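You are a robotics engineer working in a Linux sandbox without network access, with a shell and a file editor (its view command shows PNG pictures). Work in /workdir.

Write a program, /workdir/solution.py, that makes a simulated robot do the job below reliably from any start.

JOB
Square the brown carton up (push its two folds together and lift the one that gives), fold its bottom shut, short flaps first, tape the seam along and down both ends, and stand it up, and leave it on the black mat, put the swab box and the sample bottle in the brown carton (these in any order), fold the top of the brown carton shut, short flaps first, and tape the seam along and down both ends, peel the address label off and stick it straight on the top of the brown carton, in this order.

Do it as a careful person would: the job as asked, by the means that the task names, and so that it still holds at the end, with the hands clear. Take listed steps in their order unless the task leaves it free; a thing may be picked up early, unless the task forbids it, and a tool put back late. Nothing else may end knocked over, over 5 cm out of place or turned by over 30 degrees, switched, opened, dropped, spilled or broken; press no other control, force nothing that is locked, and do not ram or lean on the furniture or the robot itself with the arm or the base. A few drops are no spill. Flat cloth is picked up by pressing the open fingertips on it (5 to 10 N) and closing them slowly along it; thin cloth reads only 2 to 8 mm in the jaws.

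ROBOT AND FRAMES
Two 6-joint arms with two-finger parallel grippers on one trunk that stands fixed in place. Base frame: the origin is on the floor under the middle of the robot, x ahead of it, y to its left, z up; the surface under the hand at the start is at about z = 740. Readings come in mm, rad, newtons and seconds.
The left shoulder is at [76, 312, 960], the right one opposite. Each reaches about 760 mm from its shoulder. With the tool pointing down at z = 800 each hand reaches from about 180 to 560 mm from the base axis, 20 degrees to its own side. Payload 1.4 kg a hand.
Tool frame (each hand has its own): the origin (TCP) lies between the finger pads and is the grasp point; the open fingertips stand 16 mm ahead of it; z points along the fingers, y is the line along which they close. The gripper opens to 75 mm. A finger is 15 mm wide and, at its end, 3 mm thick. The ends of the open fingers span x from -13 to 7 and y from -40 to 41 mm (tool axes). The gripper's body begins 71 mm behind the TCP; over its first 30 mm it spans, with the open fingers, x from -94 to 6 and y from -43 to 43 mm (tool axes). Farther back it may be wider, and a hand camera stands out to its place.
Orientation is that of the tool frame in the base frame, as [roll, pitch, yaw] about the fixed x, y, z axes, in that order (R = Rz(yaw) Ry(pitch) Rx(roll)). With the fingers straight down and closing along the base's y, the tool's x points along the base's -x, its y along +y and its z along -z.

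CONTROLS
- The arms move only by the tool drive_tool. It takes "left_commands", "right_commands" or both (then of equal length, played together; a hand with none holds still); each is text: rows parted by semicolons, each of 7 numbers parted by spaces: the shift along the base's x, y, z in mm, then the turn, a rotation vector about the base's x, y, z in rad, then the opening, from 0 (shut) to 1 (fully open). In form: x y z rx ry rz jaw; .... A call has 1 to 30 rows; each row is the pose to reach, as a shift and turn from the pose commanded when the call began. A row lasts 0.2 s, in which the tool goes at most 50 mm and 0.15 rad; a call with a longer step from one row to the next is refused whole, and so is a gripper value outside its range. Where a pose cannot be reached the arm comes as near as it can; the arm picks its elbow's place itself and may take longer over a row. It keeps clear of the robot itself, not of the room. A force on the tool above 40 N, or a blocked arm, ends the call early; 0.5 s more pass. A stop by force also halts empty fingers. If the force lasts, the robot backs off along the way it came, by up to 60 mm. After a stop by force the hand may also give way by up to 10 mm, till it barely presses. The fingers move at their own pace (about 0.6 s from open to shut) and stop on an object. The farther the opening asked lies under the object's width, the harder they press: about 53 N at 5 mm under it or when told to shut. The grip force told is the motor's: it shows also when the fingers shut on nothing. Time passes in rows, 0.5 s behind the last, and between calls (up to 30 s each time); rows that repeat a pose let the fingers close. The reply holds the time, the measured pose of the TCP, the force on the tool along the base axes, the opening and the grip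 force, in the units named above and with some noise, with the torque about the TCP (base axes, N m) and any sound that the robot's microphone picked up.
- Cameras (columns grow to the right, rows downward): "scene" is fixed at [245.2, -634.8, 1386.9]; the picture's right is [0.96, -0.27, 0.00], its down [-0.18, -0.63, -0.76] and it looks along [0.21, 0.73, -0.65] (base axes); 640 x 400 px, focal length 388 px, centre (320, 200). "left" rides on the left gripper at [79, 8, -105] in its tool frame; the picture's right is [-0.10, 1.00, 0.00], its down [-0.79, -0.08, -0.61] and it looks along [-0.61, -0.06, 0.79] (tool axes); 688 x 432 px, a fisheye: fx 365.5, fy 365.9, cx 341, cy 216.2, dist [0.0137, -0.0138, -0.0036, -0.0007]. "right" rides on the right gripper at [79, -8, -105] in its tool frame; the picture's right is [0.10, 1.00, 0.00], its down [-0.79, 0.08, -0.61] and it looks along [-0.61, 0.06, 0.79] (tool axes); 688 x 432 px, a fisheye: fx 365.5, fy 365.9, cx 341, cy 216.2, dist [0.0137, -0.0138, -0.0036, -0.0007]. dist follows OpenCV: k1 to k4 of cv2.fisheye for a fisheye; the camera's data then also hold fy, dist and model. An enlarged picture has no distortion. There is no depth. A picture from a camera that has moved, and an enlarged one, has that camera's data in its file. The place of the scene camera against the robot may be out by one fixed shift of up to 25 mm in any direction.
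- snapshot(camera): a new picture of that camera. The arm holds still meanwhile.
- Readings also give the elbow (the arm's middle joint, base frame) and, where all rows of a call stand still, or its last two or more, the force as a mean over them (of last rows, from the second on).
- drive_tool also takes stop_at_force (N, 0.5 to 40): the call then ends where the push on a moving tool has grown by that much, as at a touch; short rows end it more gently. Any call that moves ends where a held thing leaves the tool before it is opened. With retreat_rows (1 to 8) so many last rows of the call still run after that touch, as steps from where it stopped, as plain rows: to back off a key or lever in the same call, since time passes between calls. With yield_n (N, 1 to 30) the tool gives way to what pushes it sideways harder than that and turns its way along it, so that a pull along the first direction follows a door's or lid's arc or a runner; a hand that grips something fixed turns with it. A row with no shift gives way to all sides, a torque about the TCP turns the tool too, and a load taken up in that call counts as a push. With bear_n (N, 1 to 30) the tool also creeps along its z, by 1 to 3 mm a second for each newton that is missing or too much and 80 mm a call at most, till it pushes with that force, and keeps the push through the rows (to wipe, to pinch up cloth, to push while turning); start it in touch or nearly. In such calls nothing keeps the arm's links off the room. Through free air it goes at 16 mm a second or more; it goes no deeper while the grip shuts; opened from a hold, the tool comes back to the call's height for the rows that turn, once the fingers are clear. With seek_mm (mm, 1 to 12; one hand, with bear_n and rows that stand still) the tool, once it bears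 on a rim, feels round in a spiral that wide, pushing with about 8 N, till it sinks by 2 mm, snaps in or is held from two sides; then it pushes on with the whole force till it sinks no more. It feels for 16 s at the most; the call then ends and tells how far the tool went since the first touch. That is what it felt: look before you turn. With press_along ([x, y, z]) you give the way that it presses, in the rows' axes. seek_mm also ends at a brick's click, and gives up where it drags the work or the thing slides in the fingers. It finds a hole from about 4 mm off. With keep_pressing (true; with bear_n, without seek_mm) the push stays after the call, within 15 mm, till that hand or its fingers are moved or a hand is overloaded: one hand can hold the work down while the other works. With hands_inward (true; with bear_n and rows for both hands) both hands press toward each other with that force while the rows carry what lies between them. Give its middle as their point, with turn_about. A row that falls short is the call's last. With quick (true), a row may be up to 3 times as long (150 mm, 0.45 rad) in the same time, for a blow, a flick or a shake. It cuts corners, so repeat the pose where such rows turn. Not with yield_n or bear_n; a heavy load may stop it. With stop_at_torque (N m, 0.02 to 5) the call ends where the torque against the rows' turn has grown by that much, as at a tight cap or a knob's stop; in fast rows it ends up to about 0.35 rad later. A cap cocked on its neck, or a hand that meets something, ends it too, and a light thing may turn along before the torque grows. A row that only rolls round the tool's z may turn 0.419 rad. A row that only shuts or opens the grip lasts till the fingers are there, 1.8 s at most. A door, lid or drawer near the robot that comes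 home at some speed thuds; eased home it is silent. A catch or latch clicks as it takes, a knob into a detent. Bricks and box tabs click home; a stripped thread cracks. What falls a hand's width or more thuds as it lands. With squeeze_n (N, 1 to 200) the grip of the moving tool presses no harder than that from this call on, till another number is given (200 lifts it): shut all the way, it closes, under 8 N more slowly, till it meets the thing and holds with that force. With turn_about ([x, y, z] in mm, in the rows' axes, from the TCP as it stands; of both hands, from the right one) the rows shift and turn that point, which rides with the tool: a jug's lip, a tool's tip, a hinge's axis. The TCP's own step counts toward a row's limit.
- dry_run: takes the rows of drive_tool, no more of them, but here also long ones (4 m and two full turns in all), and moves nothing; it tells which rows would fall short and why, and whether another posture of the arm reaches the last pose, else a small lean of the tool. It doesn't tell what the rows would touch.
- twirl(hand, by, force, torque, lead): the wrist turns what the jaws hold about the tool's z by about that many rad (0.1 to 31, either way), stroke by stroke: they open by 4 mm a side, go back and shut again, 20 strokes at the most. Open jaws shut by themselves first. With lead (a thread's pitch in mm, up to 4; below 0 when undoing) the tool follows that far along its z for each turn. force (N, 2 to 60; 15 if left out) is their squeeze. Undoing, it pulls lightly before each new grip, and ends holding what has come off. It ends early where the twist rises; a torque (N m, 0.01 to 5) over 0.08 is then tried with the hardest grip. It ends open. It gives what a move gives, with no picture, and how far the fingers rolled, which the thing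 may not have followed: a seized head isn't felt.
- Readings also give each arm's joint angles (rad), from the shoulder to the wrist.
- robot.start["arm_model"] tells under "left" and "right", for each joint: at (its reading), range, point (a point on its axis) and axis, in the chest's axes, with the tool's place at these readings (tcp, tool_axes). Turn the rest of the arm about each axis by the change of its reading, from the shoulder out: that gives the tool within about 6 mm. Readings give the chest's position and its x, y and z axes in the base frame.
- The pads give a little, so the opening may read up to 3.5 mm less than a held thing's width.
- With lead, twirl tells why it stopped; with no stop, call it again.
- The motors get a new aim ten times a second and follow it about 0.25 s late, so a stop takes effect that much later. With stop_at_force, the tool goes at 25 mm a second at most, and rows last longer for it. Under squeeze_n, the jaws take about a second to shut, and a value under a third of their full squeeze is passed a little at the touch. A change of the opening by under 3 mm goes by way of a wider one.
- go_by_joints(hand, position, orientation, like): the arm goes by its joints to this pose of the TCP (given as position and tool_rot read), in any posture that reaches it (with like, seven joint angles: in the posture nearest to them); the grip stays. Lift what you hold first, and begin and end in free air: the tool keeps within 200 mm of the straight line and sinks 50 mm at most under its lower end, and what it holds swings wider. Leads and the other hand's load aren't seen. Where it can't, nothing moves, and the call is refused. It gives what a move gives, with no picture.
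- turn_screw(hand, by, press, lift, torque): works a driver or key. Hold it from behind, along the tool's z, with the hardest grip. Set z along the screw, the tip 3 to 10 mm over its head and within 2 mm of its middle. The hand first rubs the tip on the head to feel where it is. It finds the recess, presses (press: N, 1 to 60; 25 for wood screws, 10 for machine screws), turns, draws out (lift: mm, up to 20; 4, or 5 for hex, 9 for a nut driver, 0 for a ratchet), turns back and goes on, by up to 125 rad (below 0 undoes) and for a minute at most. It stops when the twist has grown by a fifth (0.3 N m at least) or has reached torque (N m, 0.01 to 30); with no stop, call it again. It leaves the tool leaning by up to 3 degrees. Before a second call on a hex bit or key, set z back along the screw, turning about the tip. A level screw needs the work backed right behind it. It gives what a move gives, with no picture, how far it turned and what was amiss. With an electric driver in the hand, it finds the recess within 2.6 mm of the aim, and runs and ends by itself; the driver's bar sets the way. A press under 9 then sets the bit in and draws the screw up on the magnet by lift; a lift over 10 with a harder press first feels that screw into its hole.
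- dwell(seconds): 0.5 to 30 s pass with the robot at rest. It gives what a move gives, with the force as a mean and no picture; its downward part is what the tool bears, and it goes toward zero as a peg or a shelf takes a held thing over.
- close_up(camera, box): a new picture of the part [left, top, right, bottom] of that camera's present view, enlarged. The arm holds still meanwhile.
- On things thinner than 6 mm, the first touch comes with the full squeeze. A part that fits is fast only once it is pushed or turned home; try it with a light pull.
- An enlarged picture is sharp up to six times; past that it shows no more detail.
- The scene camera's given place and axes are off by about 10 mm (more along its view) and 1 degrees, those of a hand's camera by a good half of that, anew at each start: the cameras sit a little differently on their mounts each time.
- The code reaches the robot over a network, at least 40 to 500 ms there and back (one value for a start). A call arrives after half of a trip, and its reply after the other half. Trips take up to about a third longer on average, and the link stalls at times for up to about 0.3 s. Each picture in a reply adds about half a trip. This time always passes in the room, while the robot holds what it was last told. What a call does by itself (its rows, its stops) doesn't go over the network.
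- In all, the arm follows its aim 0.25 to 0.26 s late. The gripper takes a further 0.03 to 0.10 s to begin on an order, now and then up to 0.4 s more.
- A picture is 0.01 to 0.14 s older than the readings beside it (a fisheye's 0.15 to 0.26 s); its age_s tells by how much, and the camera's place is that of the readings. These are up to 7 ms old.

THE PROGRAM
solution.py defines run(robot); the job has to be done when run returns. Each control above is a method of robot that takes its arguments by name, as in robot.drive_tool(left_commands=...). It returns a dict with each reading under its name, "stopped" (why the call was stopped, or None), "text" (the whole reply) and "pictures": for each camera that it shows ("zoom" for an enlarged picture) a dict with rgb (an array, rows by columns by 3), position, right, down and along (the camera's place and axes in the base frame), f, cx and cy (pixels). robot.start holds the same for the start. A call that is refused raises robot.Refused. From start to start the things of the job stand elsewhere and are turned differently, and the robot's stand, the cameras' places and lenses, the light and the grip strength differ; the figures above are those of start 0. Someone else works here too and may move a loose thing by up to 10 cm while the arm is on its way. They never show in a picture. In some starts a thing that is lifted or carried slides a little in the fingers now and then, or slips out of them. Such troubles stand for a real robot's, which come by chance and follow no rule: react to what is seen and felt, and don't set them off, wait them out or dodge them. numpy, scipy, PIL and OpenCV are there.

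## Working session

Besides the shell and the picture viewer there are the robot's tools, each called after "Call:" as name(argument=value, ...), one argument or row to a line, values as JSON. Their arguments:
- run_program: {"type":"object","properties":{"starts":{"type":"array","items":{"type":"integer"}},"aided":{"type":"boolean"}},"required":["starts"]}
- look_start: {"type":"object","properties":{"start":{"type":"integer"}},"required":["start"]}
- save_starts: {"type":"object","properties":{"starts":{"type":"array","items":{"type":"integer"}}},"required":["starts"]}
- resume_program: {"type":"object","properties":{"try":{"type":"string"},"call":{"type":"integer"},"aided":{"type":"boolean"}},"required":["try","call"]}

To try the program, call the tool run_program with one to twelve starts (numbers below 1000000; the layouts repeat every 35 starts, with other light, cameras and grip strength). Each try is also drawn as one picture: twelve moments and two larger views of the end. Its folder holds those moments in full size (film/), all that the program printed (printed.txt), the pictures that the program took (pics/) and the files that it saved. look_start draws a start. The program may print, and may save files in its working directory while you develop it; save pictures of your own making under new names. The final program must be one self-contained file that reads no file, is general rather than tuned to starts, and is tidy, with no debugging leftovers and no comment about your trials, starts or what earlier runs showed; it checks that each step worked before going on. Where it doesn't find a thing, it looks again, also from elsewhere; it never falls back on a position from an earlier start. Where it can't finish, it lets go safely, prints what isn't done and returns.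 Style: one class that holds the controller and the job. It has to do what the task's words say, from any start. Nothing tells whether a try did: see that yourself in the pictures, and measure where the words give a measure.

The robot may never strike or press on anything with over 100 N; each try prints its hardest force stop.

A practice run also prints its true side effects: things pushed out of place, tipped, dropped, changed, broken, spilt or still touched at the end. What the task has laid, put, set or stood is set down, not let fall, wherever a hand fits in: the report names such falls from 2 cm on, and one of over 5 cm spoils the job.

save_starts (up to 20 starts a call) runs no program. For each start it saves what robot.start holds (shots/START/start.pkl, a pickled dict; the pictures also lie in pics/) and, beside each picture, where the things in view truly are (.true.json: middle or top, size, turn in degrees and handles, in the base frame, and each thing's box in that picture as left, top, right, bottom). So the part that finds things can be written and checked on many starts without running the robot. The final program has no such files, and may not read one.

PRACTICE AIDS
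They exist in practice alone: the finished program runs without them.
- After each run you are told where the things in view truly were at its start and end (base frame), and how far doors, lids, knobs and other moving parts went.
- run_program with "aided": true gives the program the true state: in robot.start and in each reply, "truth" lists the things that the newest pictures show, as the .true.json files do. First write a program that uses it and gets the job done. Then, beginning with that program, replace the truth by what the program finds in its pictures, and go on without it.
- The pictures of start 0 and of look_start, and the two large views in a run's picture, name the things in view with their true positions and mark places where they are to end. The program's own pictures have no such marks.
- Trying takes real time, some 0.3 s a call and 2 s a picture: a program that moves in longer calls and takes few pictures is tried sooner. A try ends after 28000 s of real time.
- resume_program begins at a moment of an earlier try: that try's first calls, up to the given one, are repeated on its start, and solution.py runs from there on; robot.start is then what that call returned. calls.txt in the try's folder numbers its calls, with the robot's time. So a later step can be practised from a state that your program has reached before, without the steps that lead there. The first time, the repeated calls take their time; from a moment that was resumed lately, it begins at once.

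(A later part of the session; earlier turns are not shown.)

```bash
cd /workdir; cat src/d0_survey.py src/d1_square.py src/d2_pick.py
```

```text
    # ------------------------------------------------------------------------- the survey

    def furnish(self, margin=0):
        """Places the furniture round the mat."""
        for name, corners in FURNITURE.items():
            middle, half, axes = solid(self.places["mat"], corners)
            self.solids[name] = [(middle, half + (margin, margin, 0), axes)]

    def survey(self):
        """Calibrates both arms on the flat carton and the mat."""
        for arm in self.arms.values():
            arm.fix, arm.apexes = NO_FIX, None
        self.solids = {}
        for heading in (0, 25, -25, None):
            view = self.snap("right")
            flat = self.fit([view], SHAPES["flat"], (420, -50, 0), (250, 250, 90))[0]
            right, seen = fill([view], SHAPES["flat"], flat)
            if right > 0.75 and seen > 0.3:
                break
            if heading is None:
                raise RuntimeError("the flat carton is not in sight")
            self.travel("right", aim((280, -200 + 4 * heading, 990), rz(heading) @ ry(-12) @ DOWN, 1), hold=1)
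        self.places["mat"], self.places["flat"], self.sightings = flat * (1, 1, 0), flat, []
        self.furnish(70)
        self.solids["things"] = [solid(flat * (1, 1, 0), block(600, 900, TABLE, 830))]
        views = []
        for hand in ("right", "left"):
            self.park(OTHER[hand])
            for count in range(9):
                view = self.peer(hand, at(self.places["flat"], 750 * Z), (330, 450), (45, 88), novelty=25)
                self.place_on_flat(view)
                views.append(view)
                if count >= 3:
                    self.find_apexes(hand, [view for view in views if view.hand == hand])
                if self.register(view, ["flat"], (14, 7, 4), (12, 3)):
                    self.places["flat"] = self.calibrate(self.places["flat"])
                if self.arms[hand].apexes is not None:
                    break
        for view in views:
            view.eye = self.eye(view.hand, view.q)
        self.places["mat"] = self.find_mat(views, self.places["flat"] * (1, 1, 0))
        for _ in range(2):
            self.sightings = []
            placed = [view for view in views if self.register(view, ["mat", "flat"], (12, 6, 3), (6, 1.5))]
            if len(placed) < 5:
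                raise RuntimeError("the mat's edges are not clear in the pictures")
            self.places["flat"] = self.sighted_flat = self.calibrate(self.places["flat"])
            for view in views:
                view.eye = self.eye(view.hand, view.q)
        self.furnish()
        self.places["flat"] = self.right_way_round(views, self.places["flat"])
        for hand, side in SIDES.items():
            views.append(self.look(hand, at(self.places["mat"], (40, 270 * side, 770))))
        for name, (_, middle, spread) in HAUNTS.items():
            self.note(name, self.fit(views, SHAPES[name], self.places["mat"] + middle, spread, 4000)[0])
        del self.solids["things"]
        self.note("carton", self.places["flat"], SHAPES["flat"][0][1])
        self.places["carton"] = at(self.places["flat"], 70 * Y) + self.places["flat"] * Z
        self.views = views  # dev

    def find_mat(self, views, near):
        """The place where most of the mat's rim shows a step from dark to pale."""
        points, normals = RIMS["mat"][:2]
        darks = [evidence(view, "dark") for view in views]

        def score(places):
            sides = [at(places[:, None], points + off * normals) for off in (-7, 7)]
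            total = 0
            for view, dark in zip(views, darks):
                inner, outer = (sample(dark, project(view.eye, side).clip(-1, WIDTH)) for side in sides)
                total = total + np.minimum(inner, -outer).clip(0).sum(1)
            return total

        return climb(score, near, (130, 130, 3), self.rng, 2500)[0]

    @staticmethod
    def right_way_round(views, flat):
        """Of the flat carton's two headings, the one that has the slots between its upper flaps at its left."""
        def slots(place):
            lines = grid(np.arange(22, 39, 2), np.r_[-112:-59:4, 60:113:4], [751])[:, (1, 0, 2)].reshape(9, -1, 3)
            depth = 0
            for view in views:
                pixels = project(view.eye, at(place, lines)).clip(-1, WIDTH)
                clear = sample(view.hidden.astype(np.float32), pixels).max(0) == 0
                light = sample(view.tones[2].astype(np.float32), pixels)[:, clear].sum(1)
                depth += np.median(light) - light.min()
            return depth

        return max((vec(*flat[:2], wrap(flat[2] + turn)) for turn in (0, 180)), key=slots)

    def place_on_flat(self, view):
        """Turns a picture's camera pose until the flat carton's silhouette fits."""
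        local = (at(self.places["flat"], SHAPES["flat"][0][1]) - view.eye[0]) @ view.eye[1]
        toward = unit(local.mean(0))

        def score(changes):
            moved = (local - changes[:, None, 3:] * toward) @ spin(changes[:, :3])
            return cover(view, "brown", project((ZERO, np.eye(3)), moved[:, None]))

        change = climb(score, np.zeros(4), (10, 10, 10, 30), self.rng)[0]
        view.sums.clear()
        view.eye = view.eye[0] + view.eye[1] @ toward * change[3], view.eye[1] @ spin(change[:3])

    # ------------------------------------------------------------------------- squaring

    def clear_of_things(self, place, points):
        """The gap between points of the carton at these places and the other things."""
        return box_gap(at(place[..., None, :], points), 0, self.obstacles(["carton"]))

    def views_of(self, place, height, inwards=((-180, 180),) * 2):
        """A picture of the carton from each hand."""
        return [self.look(hand, at(place, height * Z), distance=(350, 450), steep=(30, 62), inward=inward)
                for hand, inward in zip(SIDES, inwards)]

    def see_tube(self, near, *shapes):
        """Finds the untaped carton; gives its place, the angle by which it is open, and which shape it has."""
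        views = self.views_of(near, 790 if not shapes else 840)
        fits = {shape: climb(lambda x: match(views, [("brown", shape(x[:, 3:].clip(0, 135)), 1)], x[:, :3]),
                             np.r_[near, 65], (100, 100, 30, 68), self.rng, 3000, 13)
                for shape in shapes or [lying_tube]}
        shape = max(fits, key=lambda shape: fits[shape][1])
        place, angle = fits[shape][0][:3], fits[shape][0][3].clip(0, 135)
        self.note("carton", place, shape(angle))
        self.trace(shape.__name__, views, [("brown", shape(angle), 1)], place, angle)
        return place, angle, shape

    def squaring_leeway(self, x, y, yaw, along, pitch, left_lean, right_lean):
        place = vec(x, y, yaw)

        def tip(side, y, z, lean):
            return on(place, vec(along, y, z), leaning(side, pitch, lean), 0)

        ways = {"left": [tip(1, END + 16, z, left_lean) for z in (745, 800)],
                "right": [tip(-1, -258, z, right_lean) for z in (745, 790)] + [tip(-1, -58, 872, 10)]}
        for hand, side in SIDES.items():
            ways[hand].append(pinch(place, side, vec(-38, 0, 790), 25, 20))
        walls = np.vstack([grid(np.linspace(-120, 120, 7), [y], [z]) for y, z in ((-243, 748), (END, 748), (130, 815))])
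        on_table = x - (self.places["mat"][0] - 95)
        return np.minimum(self.leeway(ways, ["carton"]), np.minimum(self.clear_of_things(place, walls), on_table + 25))

    def squaring_hands(self, place):
        """Where along the folds the tips push, the hands' pitch and leans, and the leeway that this leaves."""
        return self.choose(lambda *hands: self.squaring_leeway(*(place + 0 * hands[0][:, None]).T, *hands),
                           *SQUARING_HANDS, 14)

    def align_flat(self, place):
        """Drags the flat carton until it can be opened where it lies; gives its place."""
        mat = self.places["mat"]
        bounds = (*place[:2], 0), (mat[0] - 70, mat[1] - 60, -13), (mat[0] + 90, mat[1] + 170, 13)
        for drags in range(12):
            site, best = self.choose(self.squaring_leeway, *np.hstack([bounds, SQUARING_HANDS]), 20)
            leeway = self.squaring_hands(place)[1]
            self.trace("site", site, best, place, leeway)
            if abs(place[2]) < 20 and leeway > min(10, best - 3) - drags:
                return place
            place = self.see_tube(self.drag(place, site[:3]))[0]
        raise RuntimeError("the flat carton does not come to a place where it can be opened")

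    def drag(self, place, site):
        """Slides the flat carton toward a site under both hands' fingertips; gives where it should then be."""
        start, site = (at(spot, (0, -70, 0)) + spot * Z for spot in (place, site))
        outline = np.vstack([rim(*FLAT_SIZE, 748)[0][::5], SHAPES["flat"][0][1][:4]])
        tight = max(0, 15 - self.clear_of_things(start, outline))

        def tips(side, goal, pitch, lean, share, z=753, force=0):
            line = (start + share * (goal - start)) * (1, 1, 0) + (share - 0.5) * (goal - start) * Z
            return aim(at(line, (0, 90 * side, z)), leaning(side, pitch, lean), 0, -force * Z)

        def leeway(x, y, yaw, pitch, lean):
            goal = vec(x, y, yaw)
            ways = both(lambda side: [tips(side, goal, pitch, lean, share) for share in (0, 1)])
            gaps = [self.clear_of_things(start + share * (goal - start), outline) + tight * (1 - share)
                    for share in (0.25, 0.5, 0.75, 1)]
            return np.minimum(self.leeway(ways, ["carton"]), np.min(gaps, 0))

        low, high = start - (120, 120, 45), start + (120, 120, 45)
        *goal, pitch, lean = self.choose(leeway, (*site.clip(low, high), 10, 12), (*low, 5, 10), (*high, 45, 45), 12)[0]
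        goal = np.array(goal)
        self.trace("drag", start, goal, pitch, lean)
        self.bring(**both(lambda side: tips(side, goal, pitch, lean, 0, 790)))
        self.move(10, 1, **both(lambda side: [tips(side, goal, pitch, lean, 0, force=force) for force in (0, 5)]))
        self.move(10, 2, **both(lambda side: [tips(side, goal, pitch, lean, share, force=5)
                                              for share in (0.25, 0.5, 0.75, 1, 1.1)]))
        self.move(15, **both(lambda side: tips(side, goal, pitch, lean, 1.1, 790)))
        return at(goal, (0, 70, 0)) + goal * Z

    def square(self):
        """Opens the flat carton and bends its walls past square, so that they spring back to square."""
        place, angle, _ = self.see_tube(self.places["carton"])
        for higher in (0, -1.5, 1.5, 0, -2.5):
            if angle > 78:
                return
            if angle < 25:
                place = self.align_flat(place)
            self.open_tube(place, angle if angle > 12 else 0, higher)
            place, angle, _ = self.see_tube(place)
        if angle <= 78:
            raise RuntimeError("the carton does not stay open")

    def open_tube(self, place, angle, higher):
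        """Pushes the two folds together, lifts the one that gives, then squeezes on until the walls are past square.

        The flat carton gives only where the edges of both fingertips bear on the creases, between the two boards.
        """
        along, pitch, *leans = self.squaring_hands(place)[0]
        levels = np.array([745.0, 745.0])

        def squeeze(angle, push, tilt=0, rise=0, off=0, down=0):
            """Both folds, the carton being open by that angle and tilted up at its left."""
            slope = angle - tilt
            left = vec(along, -96 + 200 * cos(tilt) + off - rise ** 2 / 400, levels[0] + 200 * sin(tilt) + rise)
            right = vec(along, -104 - 140 * cos(slope) - off, levels[1] + 140 * sin(slope) - angle / 20)
            force = push * unit(right - left)
            return {"left": on(place, left, leaning(1, pitch, leans[0]), 0, force - down * Z),
                    "right": on(place, right, leaning(-1, pitch, max(10, leans[1] - angle / 4)), 0, -force - down * Z)}

        def arc(*angles):
            return [squeeze(angle, np.interp(angle, (30, 50, 70, 90), (13, 8.5, 6.5, 5))) for angle in angles]

        def play(*stages, hold=1):
            """Gives the distance between the fingertips."""
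            self.move(8, hold, **{hand: [stage[hand] for stage in stages] for hand in SIDES})
            return norm(self.where("left") - self.where("right"))

        def amiss(span, angle):
            """By how much the fingertips are farther apart than the folds should be."""
            return span - shut + 340 - np.hypot(200 + 140 * cos(angle), 140 * sin(angle))

        beside, shut = squeeze(angle, 0, off=12), 337
        self.bring(**{hand: shifted(target, 45 * Z) for hand, target in beside.items()})
        self.reach(**{hand: shifted(target, 10 * Z) for hand, target in beside.items()})
        if angle == 0:
            play(squeeze(0, 0, off=12, down=8), hold=2)
            tips = np.array([self.where(hand) for hand in SIDES])
            steps = (MAT_TOP - TABLE) * (np.abs(tips[:, 1] - self.places["mat"][1]) > MAT_SIZE[1] / 2 - 3)
            rises = np.array([3.8, 8 + higher]) - 5 * sin(np.array(leans)) - 6 * sin(pitch)
            levels = np.minimum(tips[:, 2] + steps, 744.5) + np.maximum(rises, 1.2)
            self.trace("floor", along, pitch, leans, steps, list(levels * 10))
            for off in (12, 12, 7, 2, -3):
                play(squeeze(0, 0, off=off))
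                self.trace("near", off)
                levels += [1.2 * (norm(self.lag(hand)) > 7) for hand in SIDES]
                for hand in SIDES:
                    self.trim(hand, touching=rz(place[2]) @ Y, gain=0.7)
            shut = play(squeeze(0, 5), squeeze(0, 12))
            self.trace("touch", shut)
            play(squeeze(0, 12, rise=20), squeeze(0, 25, rise=28), squeeze(0, 26, rise=40), hold=3)
            self.trace("lift")
            span = play(squeeze(0, 17, rise=50), squeeze(10, 16, rise=25), squeeze(20, 15), *arc(35), hold=2)
            self.trace("rock", span, amiss(span, 35))
            if not -14 < amiss(span, 35) < 8:
                play(squeeze(20, 8), squeeze(8, 6), squeeze(0, 3), squeeze(0, 0, off=15))
                return
        else:
            play(beside, squeeze(angle, 5))
        for step in range(max(50, int(angle) // 20 * 20 + 30), 111, 20):
            span = play(*arc(step - 10, step))
            self.trace("arc", step, amiss(span, step))
            if step < 60 and amiss(span, step) < -18:
                play(squeeze(step, 0, off=20))
                return
        play(squeeze(122, 6, 8), squeeze(134, 6, 16), hold=35)
        self.trace("over")
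        play(squeeze(122, 3, 8), squeeze(110, 2), squeeze(98, 1), squeeze(86, 0), squeeze(84, 0, off=12))
        self.trace("off")

    # ------------------------------------------------------------------------- picking and placing

    def locate(self, hand, name):
        """Finds a thing anew in the hand's view, or else from elsewhere; tells whether the hand is still over it."""
        before, view = self.places[name], self.snap(hand)
        turn, shape = HAUNTS[name][2][2], SHAPES[name]
        for count, spread in enumerate((130, 150, 300, 450)):
            for far in (25, spread):
                place = self.fit([view], shape, before, (far, far, turn if far == spread else turn / 8), 2000, 0.001)[0]
                right, seen = fill([view], shape[:2], place)
                self.trace("locate " + name, [view], name, place, place - before, right, seen)
                if right > (0.68 if far < spread else 0.58) and seen > 0.3:
                    if name == "gun" and view.eye[1][:, 2] @ rz(place[2]) @ X < 0:
                        place = self.fit([view], shape + BUTT_END, place, (14, 6, 4), 500)[0]
                    self.note(name, place)
                    return count == 0 and (np.abs(place - before) < (20, 20, 12)).all()
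            view = self.look(hand, at(before, 770 * Z), novelty=25)
        raise RuntimeError("the %s is not in sight" % name)

    def find(self, hand, name):
        """Looks for a thing if it has slipped out of the hand."""
        if name not in self.solids:
            self.peer(hand, at(self.places[name], 770 * Z))
            self.locate(hand, name)

    def pick(self, hand, name, plan):
        """Picks a thing up; the plan gives the TCP and the tool's axes in the thing's frame."""
        narrow, squeeze, (least, most) = GRIPS[name]
        self.park(OTHER[hand])
        self.find(hand, name)
        for _ in range(6):
            point, R = plan()
            leeway = self.grasp_leeway(hand, name, self.places[name], point, R)
            opening = narrow + np.clip((leeway - 4) / 37.5, 0, 0.2)
            if leeway < -8:
                raise RuntimeError("there is no room to grip the %s" % name)

            def grasp(height):
                return over(on(self.places[name], point, R, opening, point=ZERO), SIDES[hand], height)

            self.travel(hand, grasp(100), hold=1)
            if not self.locate(hand, name):
                continue
            self.reach(within=3, **{hand: grasp(48)})
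            if not self.locate(hand, name):
                continue
            self.reach(within=2.5, **{hand: grasp(36)})
            self.reach(9, 2.5, **{hand: grasp(0)})
            width = self.grip(hand, 0, squeeze)
            self.trace("grip " + name, width, leeway)
            if least < width < most:
                self.take(hand, name, point, R)
                lifts = 33 * Z + np.vstack([ZERO, rz(np.arange(0, 360, 45)) @ (20 * X)])
                room = self.room(hand, self.joints(hand, shifted(grasp(0), lifts))[0])
                self.move(12, **{hand: shifted(grasp(0), lifts[np.minimum(room, 10).argmax()], 0)})
                return
            self.grip(hand, opening)
            self.move(**{hand: grasp(60)})
        raise RuntimeError("the %s cannot be gripped" % name)

    def take(self, hand, name, point, R):
        """From now on the thing counts as a part of the hand."""
        arm = self.arms[hand]
        arm.held, arm.cargo = (name, point, R), np.c_[(BALLS[name][:, :3] - point) @ R, BALLS[name][:, 3]]
        arm.weight, arm.balance = GUN_WEIGHT * (name == "gun"), (GUN_BALANCE - point) @ R
        self.solids.pop(name, None)
        self.homes.setdefault(name, self.places[name])

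    def has_slid(self):
        """Whether the right camera shows that the gun's roll has shifted against the fingers."""
        arm, view = self.arms["right"], self.snap("right")
        _, point, R = arm.held
        eye, (kind, roll, _) = nudged(arm.mount, arm.fix[12:]), SHAPES["gun"][1]
        shift = climb(lambda shifts: cover(view, kind, project(eye, (roll - point) @ R + shifts[:, None, None])),
                      ZERO, (30, 0, 40), self.rng)[0]
        view.eye = eye  # dev
        self.trace("held gun", [view], [(kind, (roll - point) @ R + shift, 1)], ZERO, shift)
        return norm(shift) > 13

    def lower(self, hand, target):
        """Lowers the held thing until it stands, which comes early if it has slid in the fingers."""
        for height in (36, 29, 22, 15, 9, 3, -2):
            self.move(6, 1, **{hand: shifted(target, height * Z)})
            lag = self.lag(hand, ZERO)[2]
            if lag < -8:
                self.trace("plan", "lower", height, lag)
                self.move(6, 1, **{hand: shifted(target, (height - lag - 4) * Z)})
                return

    def release(self, hand, jaw):
        arm = self.arms[hand]
        arm.held, arm.cargo, arm.weight = None, np.zeros((0, 4)), 0
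        self.drive({hand: [self.order(hand, arm.goal)]}, {hand: [arm.jaw]}, 1)
        self.grip(hand, jaw)

    def put(self, hand, place):
        """Sets what the hand holds down on the table."""
        name, point, R = self.arms[hand].held
        target = on(place, point, R, point=ZERO)
        hover = over(shifted(target, 35 * Z), SIDES[hand], 25)
        self.travel(hand, hover)
        self.reach(within=4, **{hand: hover})
        self.lower(hand, target)
        self.release(hand, GRIPS[name][0])
        self.move(20, **{hand: [shifted(target, 30 * Z), over(target, SIDES[hand], 70)]})
        self.note(name, place)
        self.trace("put " + name, place)

    def grasp_leeway(self, hand, name, place, point, R):
        grasp = on(place, point, R, GRIPS[name][0], point=ZERO)
        return self.leeway({hand: [grasp, shifted(grasp, 35 * Z), over(grasp, SIDES[hand], 100)]}, [name])

    def free_spot(self, name, place):
        """The gap that a thing at these places has to all else, and to the table's edges."""
        mat, balls = self.places["mat"], BALLS[name]
        gap = box_gap(at(place[..., None, :], balls[:, :3]), balls[:, 3], self.obstacles([name]))
        return np.minimum(gap, np.minimum(place[..., 0] - mat[0] + 125, mat[1] + 345 - place[..., 1]))

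    def plan_stage(self, grips):
        """A spot near the gun's own where the right hand can take it in these ways, out of the carton's way."""
        mat, home = self.places["mat"], self.homes["gun"]
        way = np.linspace(self.places["carton"], self.taping_site(), 3)
        self.solids["site"] = [solid(place, block(235, 2 * END, TABLE, 790)) for place in way]
        self.solids["site"].append(solid(way[-1], block(2 * SIDE, 2 * END, TABLE, 956)))

        def leeway(x, y, yaw):
            place = vec(x, y, yaw)
            return np.min([self.free_spot("gun", place)]
                          + [self.grasp_leeway("right", "gun", place, *grip) for grip in grips], 0)

        plans = [self.choose(leeway, (*home[:2], 60 * way), (mat[0] - 90, mat[1] - 480, 80 * way - 45),
                             (mat[0] + 190, mat[1] - 200, 80 * way + 45), 22) for way in (1, -1)]
        del self.solids["site"]
        self.trace("plan", *plans)
        return max(plans, key=lambda plan: min(plan[1], 20))[0]

    def butt_grip(self, *places):
        """The grip on the gun's butt, pitched as far as the arm needs where the gun lies and at these places."""
        def grip(pitch):
            return BY_THE_BUTT[0], leaning(-1, pitch, 0)

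        def leeway(pitch):
            return np.min([self.grasp_leeway("right", "gun", place, *grip(pitch))
                           for place in (self.places["gun"], *places)], 0)

        return grip(self.choose(leeway, [0], [-55], [55], 15)[0][0])

    def stage_gun(self):
        """Turns the gun round on the table, so that the hand can take it by the neck."""
        self.pick("right", "gun", self.butt_grip)
        self.stage = self.plan_stage([self.arms["right"].held[1:], BY_THE_NECK])
        self.put("right", self.stage)

    def take_gun(self, ready):
        """Brings the gun to that aim, held by its neck; if it slides on the way, it is laid down and gripped anew."""
        for _ in range(5):
            if self.grasp_leeway("right", "gun", self.places["gun"], *BY_THE_NECK) < -5:
                self.stage_gun()
            self.pick("right", "gun", lambda: BY_THE_NECK)
            self.travel("right", ready, hold=1)
            if not self.has_slid():
                return
            self.put("right", self.stage)
        raise RuntimeError("the tape gun keeps sliding in the fingers")

    def return_gun(self):
        self.pick("right", "gun", lambda: self.butt_grip(self.homes["gun"]))
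        self.put("right", self.homes["gun"])
        self.locate("right", "gun")
        off = self.places["gun"] - self.homes["gun"]
        if norm(off[:2]) > 25 or abs(wrap(off[2])) > 15:
            raise RuntimeError("the tape gun is not back in its place")
```

```bash
cd /workdir; cat src/d3_carry.py src/d4_fold.py src/d5_tape.py
```

```text
    # ------------------------------------------------------------------------- moving the carton

    def see_carton(self, *shapes, inwards=((50, 110),) * 2):
        """Finds the carton in a picture from each hand; tells which of these shapes it has."""
        near = self.places["carton"]
        self.views = self.views_of(near, shapes[0][..., 2].max() - 70, inwards)
        fits = [self.fit(self.views, [("brown", shape, 1)], near, (120, 120, 35)) for shape in shapes]
        best = int(np.argmax([score for _, score in fits]))
        self.note("carton", fits[best][0], shapes[best])
        self.trace("see", self.views, [("brown", part, 1) for part in shapes[best].reshape(-1, 8, 3)], fits[best][0], best,
                   [fit[1] / 100 for fit in fits], fill(self.views, [("brown", shapes[best], 1)], fits[best][0]))
        if fill(self.views, [("brown", shapes[best], 1)], fits[best][0])[0] < 0.6:
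            raise RuntimeError("the carton is not where it was left")
        return best

    def see_flaps(self, top):
        """Finds the standing carton; tells which of its upper flaps (near, far, short ones) have been folded."""
        states = ((0, 0, 0), (0, 0, 90), (52, 0, 90), (0, 52, 90), (52, 52, 90), (90, 90, 90))
        best = self.see_carton(*(flapped(top, (*state, state[2])) for state in states), inwards=((98, 135), (20, 80)))
        return [angle > 0 for angle in states[best]]

    def site_leeway(self, site):
        return self.clear_of_things(site, rim(2 * SIDE, 2 * END, 770)[0][::3])

    def taping_site(self):
        """The free place on the mat that suits the arms best for taping."""
        low, high = self.places["mat"][:2] - (60, 85), self.places["mat"][:2] + (66, 75)
        x, y = self.choose(lambda x, y: self.site_leeway(vec(x, y, 6)), np.clip((460, -75), low, high), low, high)[0]
        return vec(x, y, np.interp(x, (400, 460), (3, 8)) + np.interp(y, (-60, -35), (0, 3)))

    def carry(self, grip, site, lift, landing, stagger=0):
        """Pinches the end walls at the grip, lifts that point and brings it to its landing on the site.

        Off its centre of weight, the lifted carton swings round until the mat stops it.  An untaped one
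        leans to the right: the right hand touches it first, and is staggered so as to press it toward square.
        """
        place = self.places["carton"]
        start, end = at(place, grip * X + 7 * Y) + place * Z, at(site, landing * X) + site * Z
        low, rest = grip[2], landing[2]
        stages = ((0, low + 45, (16, 29), 0), (0, low, (11, 23), 0), (0, low, (11, 0), 0), (0, low, (0, 0), 0),
                  (0, low, (0, 0), 7), (0.3, (low + lift) / 2, (0, 0), 7), (0.8, lift, (0, 0), 7), (1, lift, (0, 0), 7),
                  (1, rest - 2, (0, 0), 7), (1, rest, (0, 0), 0), (1, rest, (20, 20), 0), (1, rest + 45, (26, 26), 0))

        def ways(first, last):
            return both(lambda side: [
                pinch(start + share * (end - start), side, z * Z - side * stagger * vec(share, 0, 1 - share) / 2,
                      first + share * (last - first), offs[side < 0], force) for share, z, offs, force in stages])

        pitches, leeway = self.choose(lambda *pitches: self.leeway(ways(*pitches), ["carton"]),
                                      (25, 10), (0, -10), (55, 50), 18)
        self.trace("plan", site, pitches, leeway)
        way = ways(*pitches)

        def play(speed, first, last):
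            self.move(speed, 3, **{hand: way[hand][first:last] for hand in SIDES})
            self.trace("carry", last)
            return norm(self.where("left", CORNER) - self.where("right", CORNER)) - 2 * END

        self.bring(**{hand: way[hand][0] for hand in SIDES})
        self.reach(within=3, **{hand: way[hand][1] for hand in SIDES})
        if abs(play(6, 2, 5)) < 15:
            play(10, 5, 8)
            play(7, 8, 9)
            play(9, 9, None)
            self.places["carton"] = site
        else:
            self.move(9, **{hand: way[hand][1::-1] for hand in SIDES})
        self.solids["carton"] = [solid(self.places["carton"], block(200, 2 * END, TABLE, rest + 90))]

    def stand(self):
        """Stands the lying tube on its top flaps, square and at the taping site."""
        site = self.taping_site()
        for _ in range(8):
            place, angle, shape = self.see_tube(self.places["carton"], lying_tube, standing_tube)
            if shape is standing_tube:
                if abs(angle - 90) < 8 and (np.abs(place - site) < (14, 14, 5)).all():
                    return
                self.true_up(place, angle, site)
            elif angle < 78:
                self.square()
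            else:
                self.carry(vec(-38, 0, 790), site, 914, vec(-25.5, 0, 900.5), np.clip(50 - angle / 2, -4, 8))
        raise RuntimeError("the carton does not stand square")

    def true_up(self, place, angle, site):
        """Takes the standing tube by its short flaps to the site, and there bends it a little past square."""
        past = np.clip(162 - 0.8 * angle, 75, 112)
        stages = ((place, angle, 1020, 0.8), (place, angle, 962, 0.8), (place, angle, 962, 0), (site, past, 964, 0),
                  (site, 90, 964, 0), (site, 90, 962, 0.5), (site, 90, 1015, 0.5))

        def ways(pitch):
            return both(lambda side: [on(spot, vec(0, 101.5 * side, z), rz(bend - 90) @ leaning(side, pitch, 0), jaw,
                                         point=ZERO) for spot, bend, z, jaw in stages])

        pitch, leeway = self.choose(lambda pitch: self.leeway(ways(pitch), ["carton"]), [15], [10], [50], 15)
        self.trace("plan", pitch, leeway)
        way = ways(pitch[0])
        self.bring(**{hand: way[hand][0] for hand in SIDES})
        for first, last, hold in ((1, 2, 1), (2, 3, 4), (3, 4, 15), (4, 6, 3), (6, 7, 0)):
            self.move(9, hold, **{hand: way[hand][first:last] for hand in SIDES})
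            self.trace("true", last)
        self.note("carton", site, standing_tube(90))

    def slide(self, site, shape, near=(14, 14, 5)):
        """Slides the standing carton until it is so near to a site."""
        for _ in range(4):
            if (np.abs(self.places["carton"] - site) < near).all():
                return
            self.carry(815 * Z, site, 815, 815 * Z)
            self.see_carton(shape)
        raise RuntimeError("the carton does not come to its place")

    def turn_over(self):
        """Turns the carton over toward the far side, in two quarters, and stands it where it is to be filled."""
        site = self.loading_site()
        for _ in range(10):
            if self.see_carton(TALL, LYING):
                self.carry(vec(-5, 0, 785), site, 851, vec(-30.5, 0, 834))
            elif self.tape_lengths(BOTTOM)[0] > 100:
                self.carry(vec(-48, 0, 843), (self.places["carton"] + site) / 2 + 10 * X, 906, vec(-14, 0, 863.5))
            elif (np.abs(self.places["carton"] - site) > (25, 25, 10)).any():
                self.carry(815 * Z, site, 815, 815 * Z)
            else:
                return
        raise RuntimeError("the carton does not turn over")

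    # ------------------------------------------------------------------------- folding

    def tip_on(self, flap, angle, force=0, off=0):
        """Shut fingertips on a flap that is bent in by that angle."""
        along, normal = Z * cos(angle) - flap.out * sin(angle), Z * sin(angle) + flap.out * cos(angle)
        spot = flap.hinge + np.interp(angle, (45, 90), (54, flap.lever)) * along + (4 + off) * normal
        return on(self.places["carton"], spot, flap.axes(angle), 0, -force * normal)

    def over_flap(self, flap, angle=0):
        return shifted(self.tip_on(flap, angle, off=22), 45 * Z)

    def fold(self, goal, stride, most, **flaps):
        """Bends a flap inward under each hand's tips, in step; gives the angles that they came to."""
        place = self.places["carton"]

        def bent(hand):
            lever = (self.where(hand) - at(place, flaps[hand].hinge)) @ rz(place[2])
            return wrap(atan(-lever @ flaps[hand].out, lever[2]) - 86) + 90

        self.reach(within=3, **{hand: self.tip_on(flap, 0, off=18) for hand, flap in flaps.items()})
        angle, forces, history = 0, np.full(len(flaps), 2.0), []
        for _ in range(30):
            self.move(7, 1, **{hand: self.tip_on(flaps[hand], angle, force) for hand, force in zip(flaps, forces)})
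            reached = np.array([bent(hand) for hand in flaps])
            self.trace("fold", angle, reached, forces)
            history.append(reached.min())
            stalled = len(history) > 4 and forces.max() >= most and history[-1] < history[-3] + 2
            if reached.min() > goal - 4 or stalled:
                break
            forces = np.clip(forces + 0.15 * (angle - reached), 0, most)
            angle = min(goal, reached.min() + stride)
        self.call("dwell", seconds=7)
        return reached

    def lift_off(self, height, *hands):
        self.move(12, **{hand: aim(vec(*self.where(hand)[:2], height), self.pose(hand, self.arms[hand].goal).R)
                         for hand in hands})
        self.trace("off")

    def fold_short(self, top):
        """Bends the short flaps so far in that they spring back to level; the contents may stop the left one."""
        self.see_flaps(top)
        place = self.places["carton"]

        def flap(side, pitch):
            return SimpleNamespace(
                hinge=vec(1.4 * pitch - 45, 101.5 * side, top - 4.5), out=side * Y, lever=54,
                axes=lambda angle: leaning(side, pitch, np.interp(angle, (0, 90, 135, 165), (50, 25, 15, 5))))

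        def leeway(pitch):
            return self.leeway(both(lambda side: [
                on(place, vec(-35, side * y, top + z), flap(side, pitch).axes(angle), 0)
                for angle, y, z in ((0, 127, 95), (90, 48, 0), (150, 72, -50), (150, 72, 80))]), ["carton"])

        pitch = self.choose(leeway, [8], [5], [22], 12)[0][0]
        flaps = both(lambda side: flap(side, pitch))
        self.trace("plan", pitch, leeway(np.array([pitch])))
        self.bring(**{hand: self.over_flap(flaps[hand]) for hand in SIDES})
        reached = self.fold(154, 28, 6, **flaps)
        self.lift_off(top + 80, *SIDES)
        if (reached < (125, 143)).any():
            raise RuntimeError("the short flaps do not bend in")

    def long_flap(self, hand, top, ys, lever=54, others=(0, 0), beside=None):
        """The near flap for the left hand or the far one for the right, with the hand's best pose on it.

        The other flap goes through a range of angles meanwhile; beside is where the other hand will be.
        """
        place, side = self.places["carton"], SIDES[hand]
        walls = [solid(place, block(2 * SIDE, 2 * END, TABLE, top))]
        own, other = ([solid(place, block(BOARD + FLAP * sin(angle), 2 * END, top, top + FLAP * cos(angle),
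                                          way * (FLAP * sin(angle) / 2 - 71.5))) for angle in angles]
                      for way, angles in ((side, [0]), (-side, np.linspace(*others, 4))))

        def flap(y, pitch, lean, roll):
            return SimpleNamespace(hinge=vec(-71.5 * side, y, top - 1.5), out=-side * X, lever=lever,
                                   axes=lambda angle: leaning(side, pitch, lean) @ rz(roll))

        def leeway(*settings):
            over_it, upright = self.over_flap(flap(*settings)), self.tip_on(flap(*settings), 0)
            down = self.tip_on(flap(*settings), 90)
            gaps = [self.leeway({hand: [over_it, upright]}, ["carton"], work=walls + own + other[:1]),
                    self.leeway({hand: [down, shifted(down, 85 * Z)]}, ["carton"], work=walls + other)]
            return np.min(gaps + [self.apart({hand: down, OTHER[hand]: beside}) - 8] if beside else gaps, 0)

        liked = (40, 35, 0) if hand == "left" else (15, 42, 0)
        settings, gap = self.choose(leeway, (ys[-1], *liked), (ys[0], 5, 15, -90), (ys[-1], 60, 58, 90), 16)
        self.trace("plan", hand, settings, gap)
        return flap(*settings)

    def fold_together(self, top):
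        """Folds both long flaps at once, so that the pushes on the empty carton cancel."""
        far = self.long_flap("right", top, [0], others=(90, 90))
        near = self.long_flap("left", top, [0], others=(90, 90), beside=self.tip_on(far, 90))
        self.bring(left=self.over_flap(near), right=self.over_flap(far))
        self.fold(90, 14, 10, left=near, right=far)
        self.lift_off(top + 85, *SIDES)

    def fold_braced(self, top):
        """Folds the far flap while the left hand, astride the near one, backs the wall and holds a short flap down."""
        place = self.places["carton"]

        def brace(pitch, lean):
            R = leaning(1, pitch, lean) @ rz(90)
            return [on(place, vec(22.5 * cos(pitch) - SIDE - off, 72, top - 9 - 22.5 * sin(pitch)) - far * R[..., 2],
                       R, 0.6, point=CORNER) for far, off in ((90, 4), (30, 10), (0, 8), (0, 0))]

        way = brace(*self.choose(lambda *settings: self.leeway({"left": brace(*settings)}, ["carton"]),
                                 (16, 55), (5, 50), (22, 62), 12)[0])
        far = self.long_flap("right", top, (20, 55), beside=way[-1])
        self.bring(left=way[0], right=self.over_flap(far))
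        self.reach(within=3, left=way[1])
        self.move(7, 1, left=way[2:])
        self.trace("brace", self.lag("left"))
        self.fold(90, 18, 9, right=far)
        self.move(12, left=way[2::-1], right=shifted(self.tip_on(far, 90), 85 * Z))

    def fold_held(self, top, hand):
        """Folds the hand's long flap while the other hand holds the carton down by the folded one."""
        holder = OTHER[hand]
        folded = self.long_flap(holder, top, (-25, 25), 32, (0, 70))
        held = self.tip_on(folded, 90)
        flap = self.long_flap(hand, top, folded.hinge[1:2], others=(90, 90), beside=held)
        self.bring(**{holder: self.over_flap(folded, 45), hand: self.over_flap(flap)})
        self.reach(within=3, **{holder: self.tip_on(folded, 45, off=8)})
        self.move(7, 2, **{holder: [self.tip_on(folded, 65, 3), self.tip_on(folded, 90, 8),
                                    pressing(held, -3 * folded.out - 27 * Z)]})
        self.trace("held", self.lag(holder))
        self.fold(90, 18, 9, **{hand: flap})
        self.lift_off(top + 85, *SIDES)

    def fold_long(self, top):
        """Folds the long flaps down on the short ones; let go, they spring half open."""
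        for _ in range(5):
            near, far, _ = self.see_flaps(top)
            if near and far:
                tolerance = (45, 45, 12) if self.taping_reach(top)[1] > 1 else (14, 14, 5)
                return self.slide(self.taping_site(), flapped(top, (52, 52, 90, 90)), tolerance)
            if near or far:
                self.fold_held(top, "right" if near else "left")
            elif top == BOTTOM:
                self.fold_together(top)
            else:
                self.fold_braced(top)
        raise RuntimeError("the long flaps do not go down")

    # ------------------------------------------------------------------------- taping

    def roller(self, y, z, slant, force=ZERO):
        """The gun's roller over the carton's seam; at a slant of 90 the gun hangs straight down."""
        return on(self.places["carton"], vec(0, y, z), rx(90 - slant) @ leaning(-1, 90, 0), None, force, ROLLER)

    def roll(self, y, z, slant, press=ZERO, pull=ZERO, speed=7):
        """Moves the roller while it presses on the carton and pulls at the tape; gives what was heard."""
        heard = self.move(speed, 1, right=self.roller(y, z, slant, press + pull))
        self.trace("roll", y, z, slant, self.lag("right", ROLLER), np.degrees(self.pose("right").R[:, 2] @ rz(self.places["carton"][2]))[1:], heard)
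        self.trim("right", ROLLER, rz(self.places["carton"][2]) @ unit(press), 0.6)
        return heard

    def hold_down(self, target, hints=()):
        """Presses the left hand's tips on the carton; gives the way by which it came."""
        way = self.travel("left", shifted(target, 65 * Z), hints=hints)
        self.reach(within=3, left=shifted(target, 55 * Z))
        self.move(8, 2, left=[target, pressing(target, -22 * Z)])
        self.trace("hold", self.lag("left"))
        return way

    def tape_lengths(self, top):
        """How much tape the latest pictures show on both sides of the seam: along it, down the left and right ends."""
        place, across, down = self.places["carton"], (-7, 7), np.arange(top - 1, top - 44, -2)
        lengths = []
        for normal, points in ((Z, grid(across, np.arange(1 - END, END, 2), [top])), (Y, grid(across, [END], down)),
                               (-Y, grid(across, [-END], down))):
            spots = at(place, points).reshape(2, -1, 3)
            taped = np.zeros(spots.shape[:2], bool)
            for view in self.views:
                if unit(view.eye[0] - spots[0, 0]) @ rz(place[2]) @ normal > 0.2:
                    taped |= sample(evidence(view, "gaudy"), project(view.eye, spots).clip(-1, WIDTH)) > 0
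            lengths.append(2 * int(taped.all(0).sum()))
        self.trace("plan", "tape", lengths)
        return np.array(lengths)

    def check_tape(self, top):
        """Glare or a slanting view may hide the tape, so an end that shows too little is looked at again."""
        self.see_carton(block(2 * SIDE, 2 * END, MAT_TOP, top))
        for again in (True, True, False):
            short = self.tape_lengths(top) < (170, 30, 30)
            if not short.any():
                return
            for (hand, side), missing in zip(SIDES.items(), short[0] | short[1:]):
                if again and missing:
                    self.views.append(self.look(hand, at(self.places["carton"], (0, side * END, top - 20)), novelty=25,
                                                distance=(230, 380), steep=(30, 55), inward=(55, 115)))
        self.taped = None
        raise RuntimeError("the tape does not cover the seam and both ends")

    def taping_reach(self, top):
        """The gun's slant for the left end, and the least slack that the right arm has on its whole way."""
        slants = np.arange(170, 134, -5.0)
        slack = np.min([self.joints("right", self.roller(END + y, top + z, slants))[1]
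                        for y, z in ((15, 12), (15, -70), (28, -45))], 0)
        ends = (-END - 45, top - 50, 62), (-END - 12, top - 56, 62), (END + 22, top + 18, 140), (END + 57, top + 60, 110)
        return (slants[np.argmax(np.minimum(slack, 7))],
                min(slack.max(), *(self.joints("right", self.roller(*end))[1] for end in ends)))

    def tape(self, top):
        """Runs one strip up the right end, along the seam and down the left end, and cuts it."""
        self.take_gun(self.roller(-END - 45, top - 50, 62))
        hold = on(self.places["carton"], top * Z, rz(-90) @ leaning(1, 45, 0), 0.9)
        self.hold_down(hold)
        self.tape_up(top)
        self.move(12, left=[hold, shifted(hold, 30 * Z)])
        self.travel("left", vec(25, -15, 105, 78, 0, 0), 0)
        slant = self.taping_reach(top)[0]
        self.tape_along(top, slant)
        self.tape_down(top, slant)
        self.taped = top
        self.put("right", self.stage)

    def tape_up(self, top):
        """Sticks the tape to the right end, rolls up it, and lifts the roller over the edge onto the seam."""
        wall, level = -END - ROLLER_RADIUS, top + ROLLER_RADIUS
        for _ in range(2):
            self.roll(wall - 20, top - 56, 62, speed=15)
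        for force in (5.5, 7, 8.5):
            self.roll(wall, top - 56, 62, force * Y, speed=5)
            if "rip" in self.roll(wall, top - 36, 62, force * Y, Z, 5):
                break
        else:
            raise RuntimeError("the tape does not stick")
        self.roll(wall, top - 13, 62, 5.5 * Y, 1.5 * Z, 5)
        self.roll(wall - 2, top, 62, speed=5)
        self.roll(wall - 2, level + 10, 62)
        self.roll(14 - END, level + 10, 62)
        self.roll(16 - END, level, 62, -5 * Z, 0.5 * Y, 5)
        if "rip" not in self.roll(45 - END, level, 62, -7 * Z, 1.5 * Y):
            raise RuntimeError("the tape does not follow the roller")

    def tape_along(self, top, slant):
        """Rolls along the seam and past the far edge, and slants the gun for the way down."""
        level = top + ROLLER_RADIUS
        for y, now in zip(np.linspace(75 - END, END - 12, 5), (75, 90, 105, 120, 130)):
            heard = self.roll(y, level, now, -7 * Z, 1.5 * Y, 10)
        if "rip" not in heard:
            raise RuntimeError("the tape does not follow the roller")
        self.roll(END - 10, level + 5, 135)
        self.roll(END + 22, level + 5, 140)
        self.roll(END + 22, top - 10, slant)

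    def tape_down(self, top, slant):
        """Rolls down the left end while the left arm reaches over the right one and holds the carton; then cuts."""
        place, wall = self.places["carton"], END + ROLLER_RADIUS

        def hold(x, y, heading, pitch, roll):
            return on(place, vec(x, y, top), rz(heading) @ leaning(1, pitch, 0) @ rz(roll), 0)

        def leeway(*settings):
            return self.leeway({"left": [hold(*settings), shifted(hold(*settings), 65 * Z)]}, ["carton"], True)

        settings, gap = self.choose(leeway, (0, 0, -40, 35, 0), (-30, -60, -90, 10, -90), (30, 40, 10, 45, 90), 35)
        self.trace("plan", slant, settings, gap)
        arch = [(a, *rest, 0, 0) for a in (25, -15, -45) for rest in ((-25, 75, 45), (-5, 50, 45), (15, 40, 55))]
        way = self.hold_down(hold(*settings), arch)
        for depth in (13, 28, 45):
            self.roll(wall, top - depth, slant, -5.5 * Y, -2 * Z, 5)
        self.roll(wall + 14, top - 45, slant)
        self.move(12, left=[hold(*settings), shifted(hold(*settings), 65 * Z)])
        self.travel("left", way[0], hints=[*way, *arch])
        self.move(15, right=[self.roller(wall + 25, top - 40, 135), self.roller(wall + 45, top + 60, 110)])
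```

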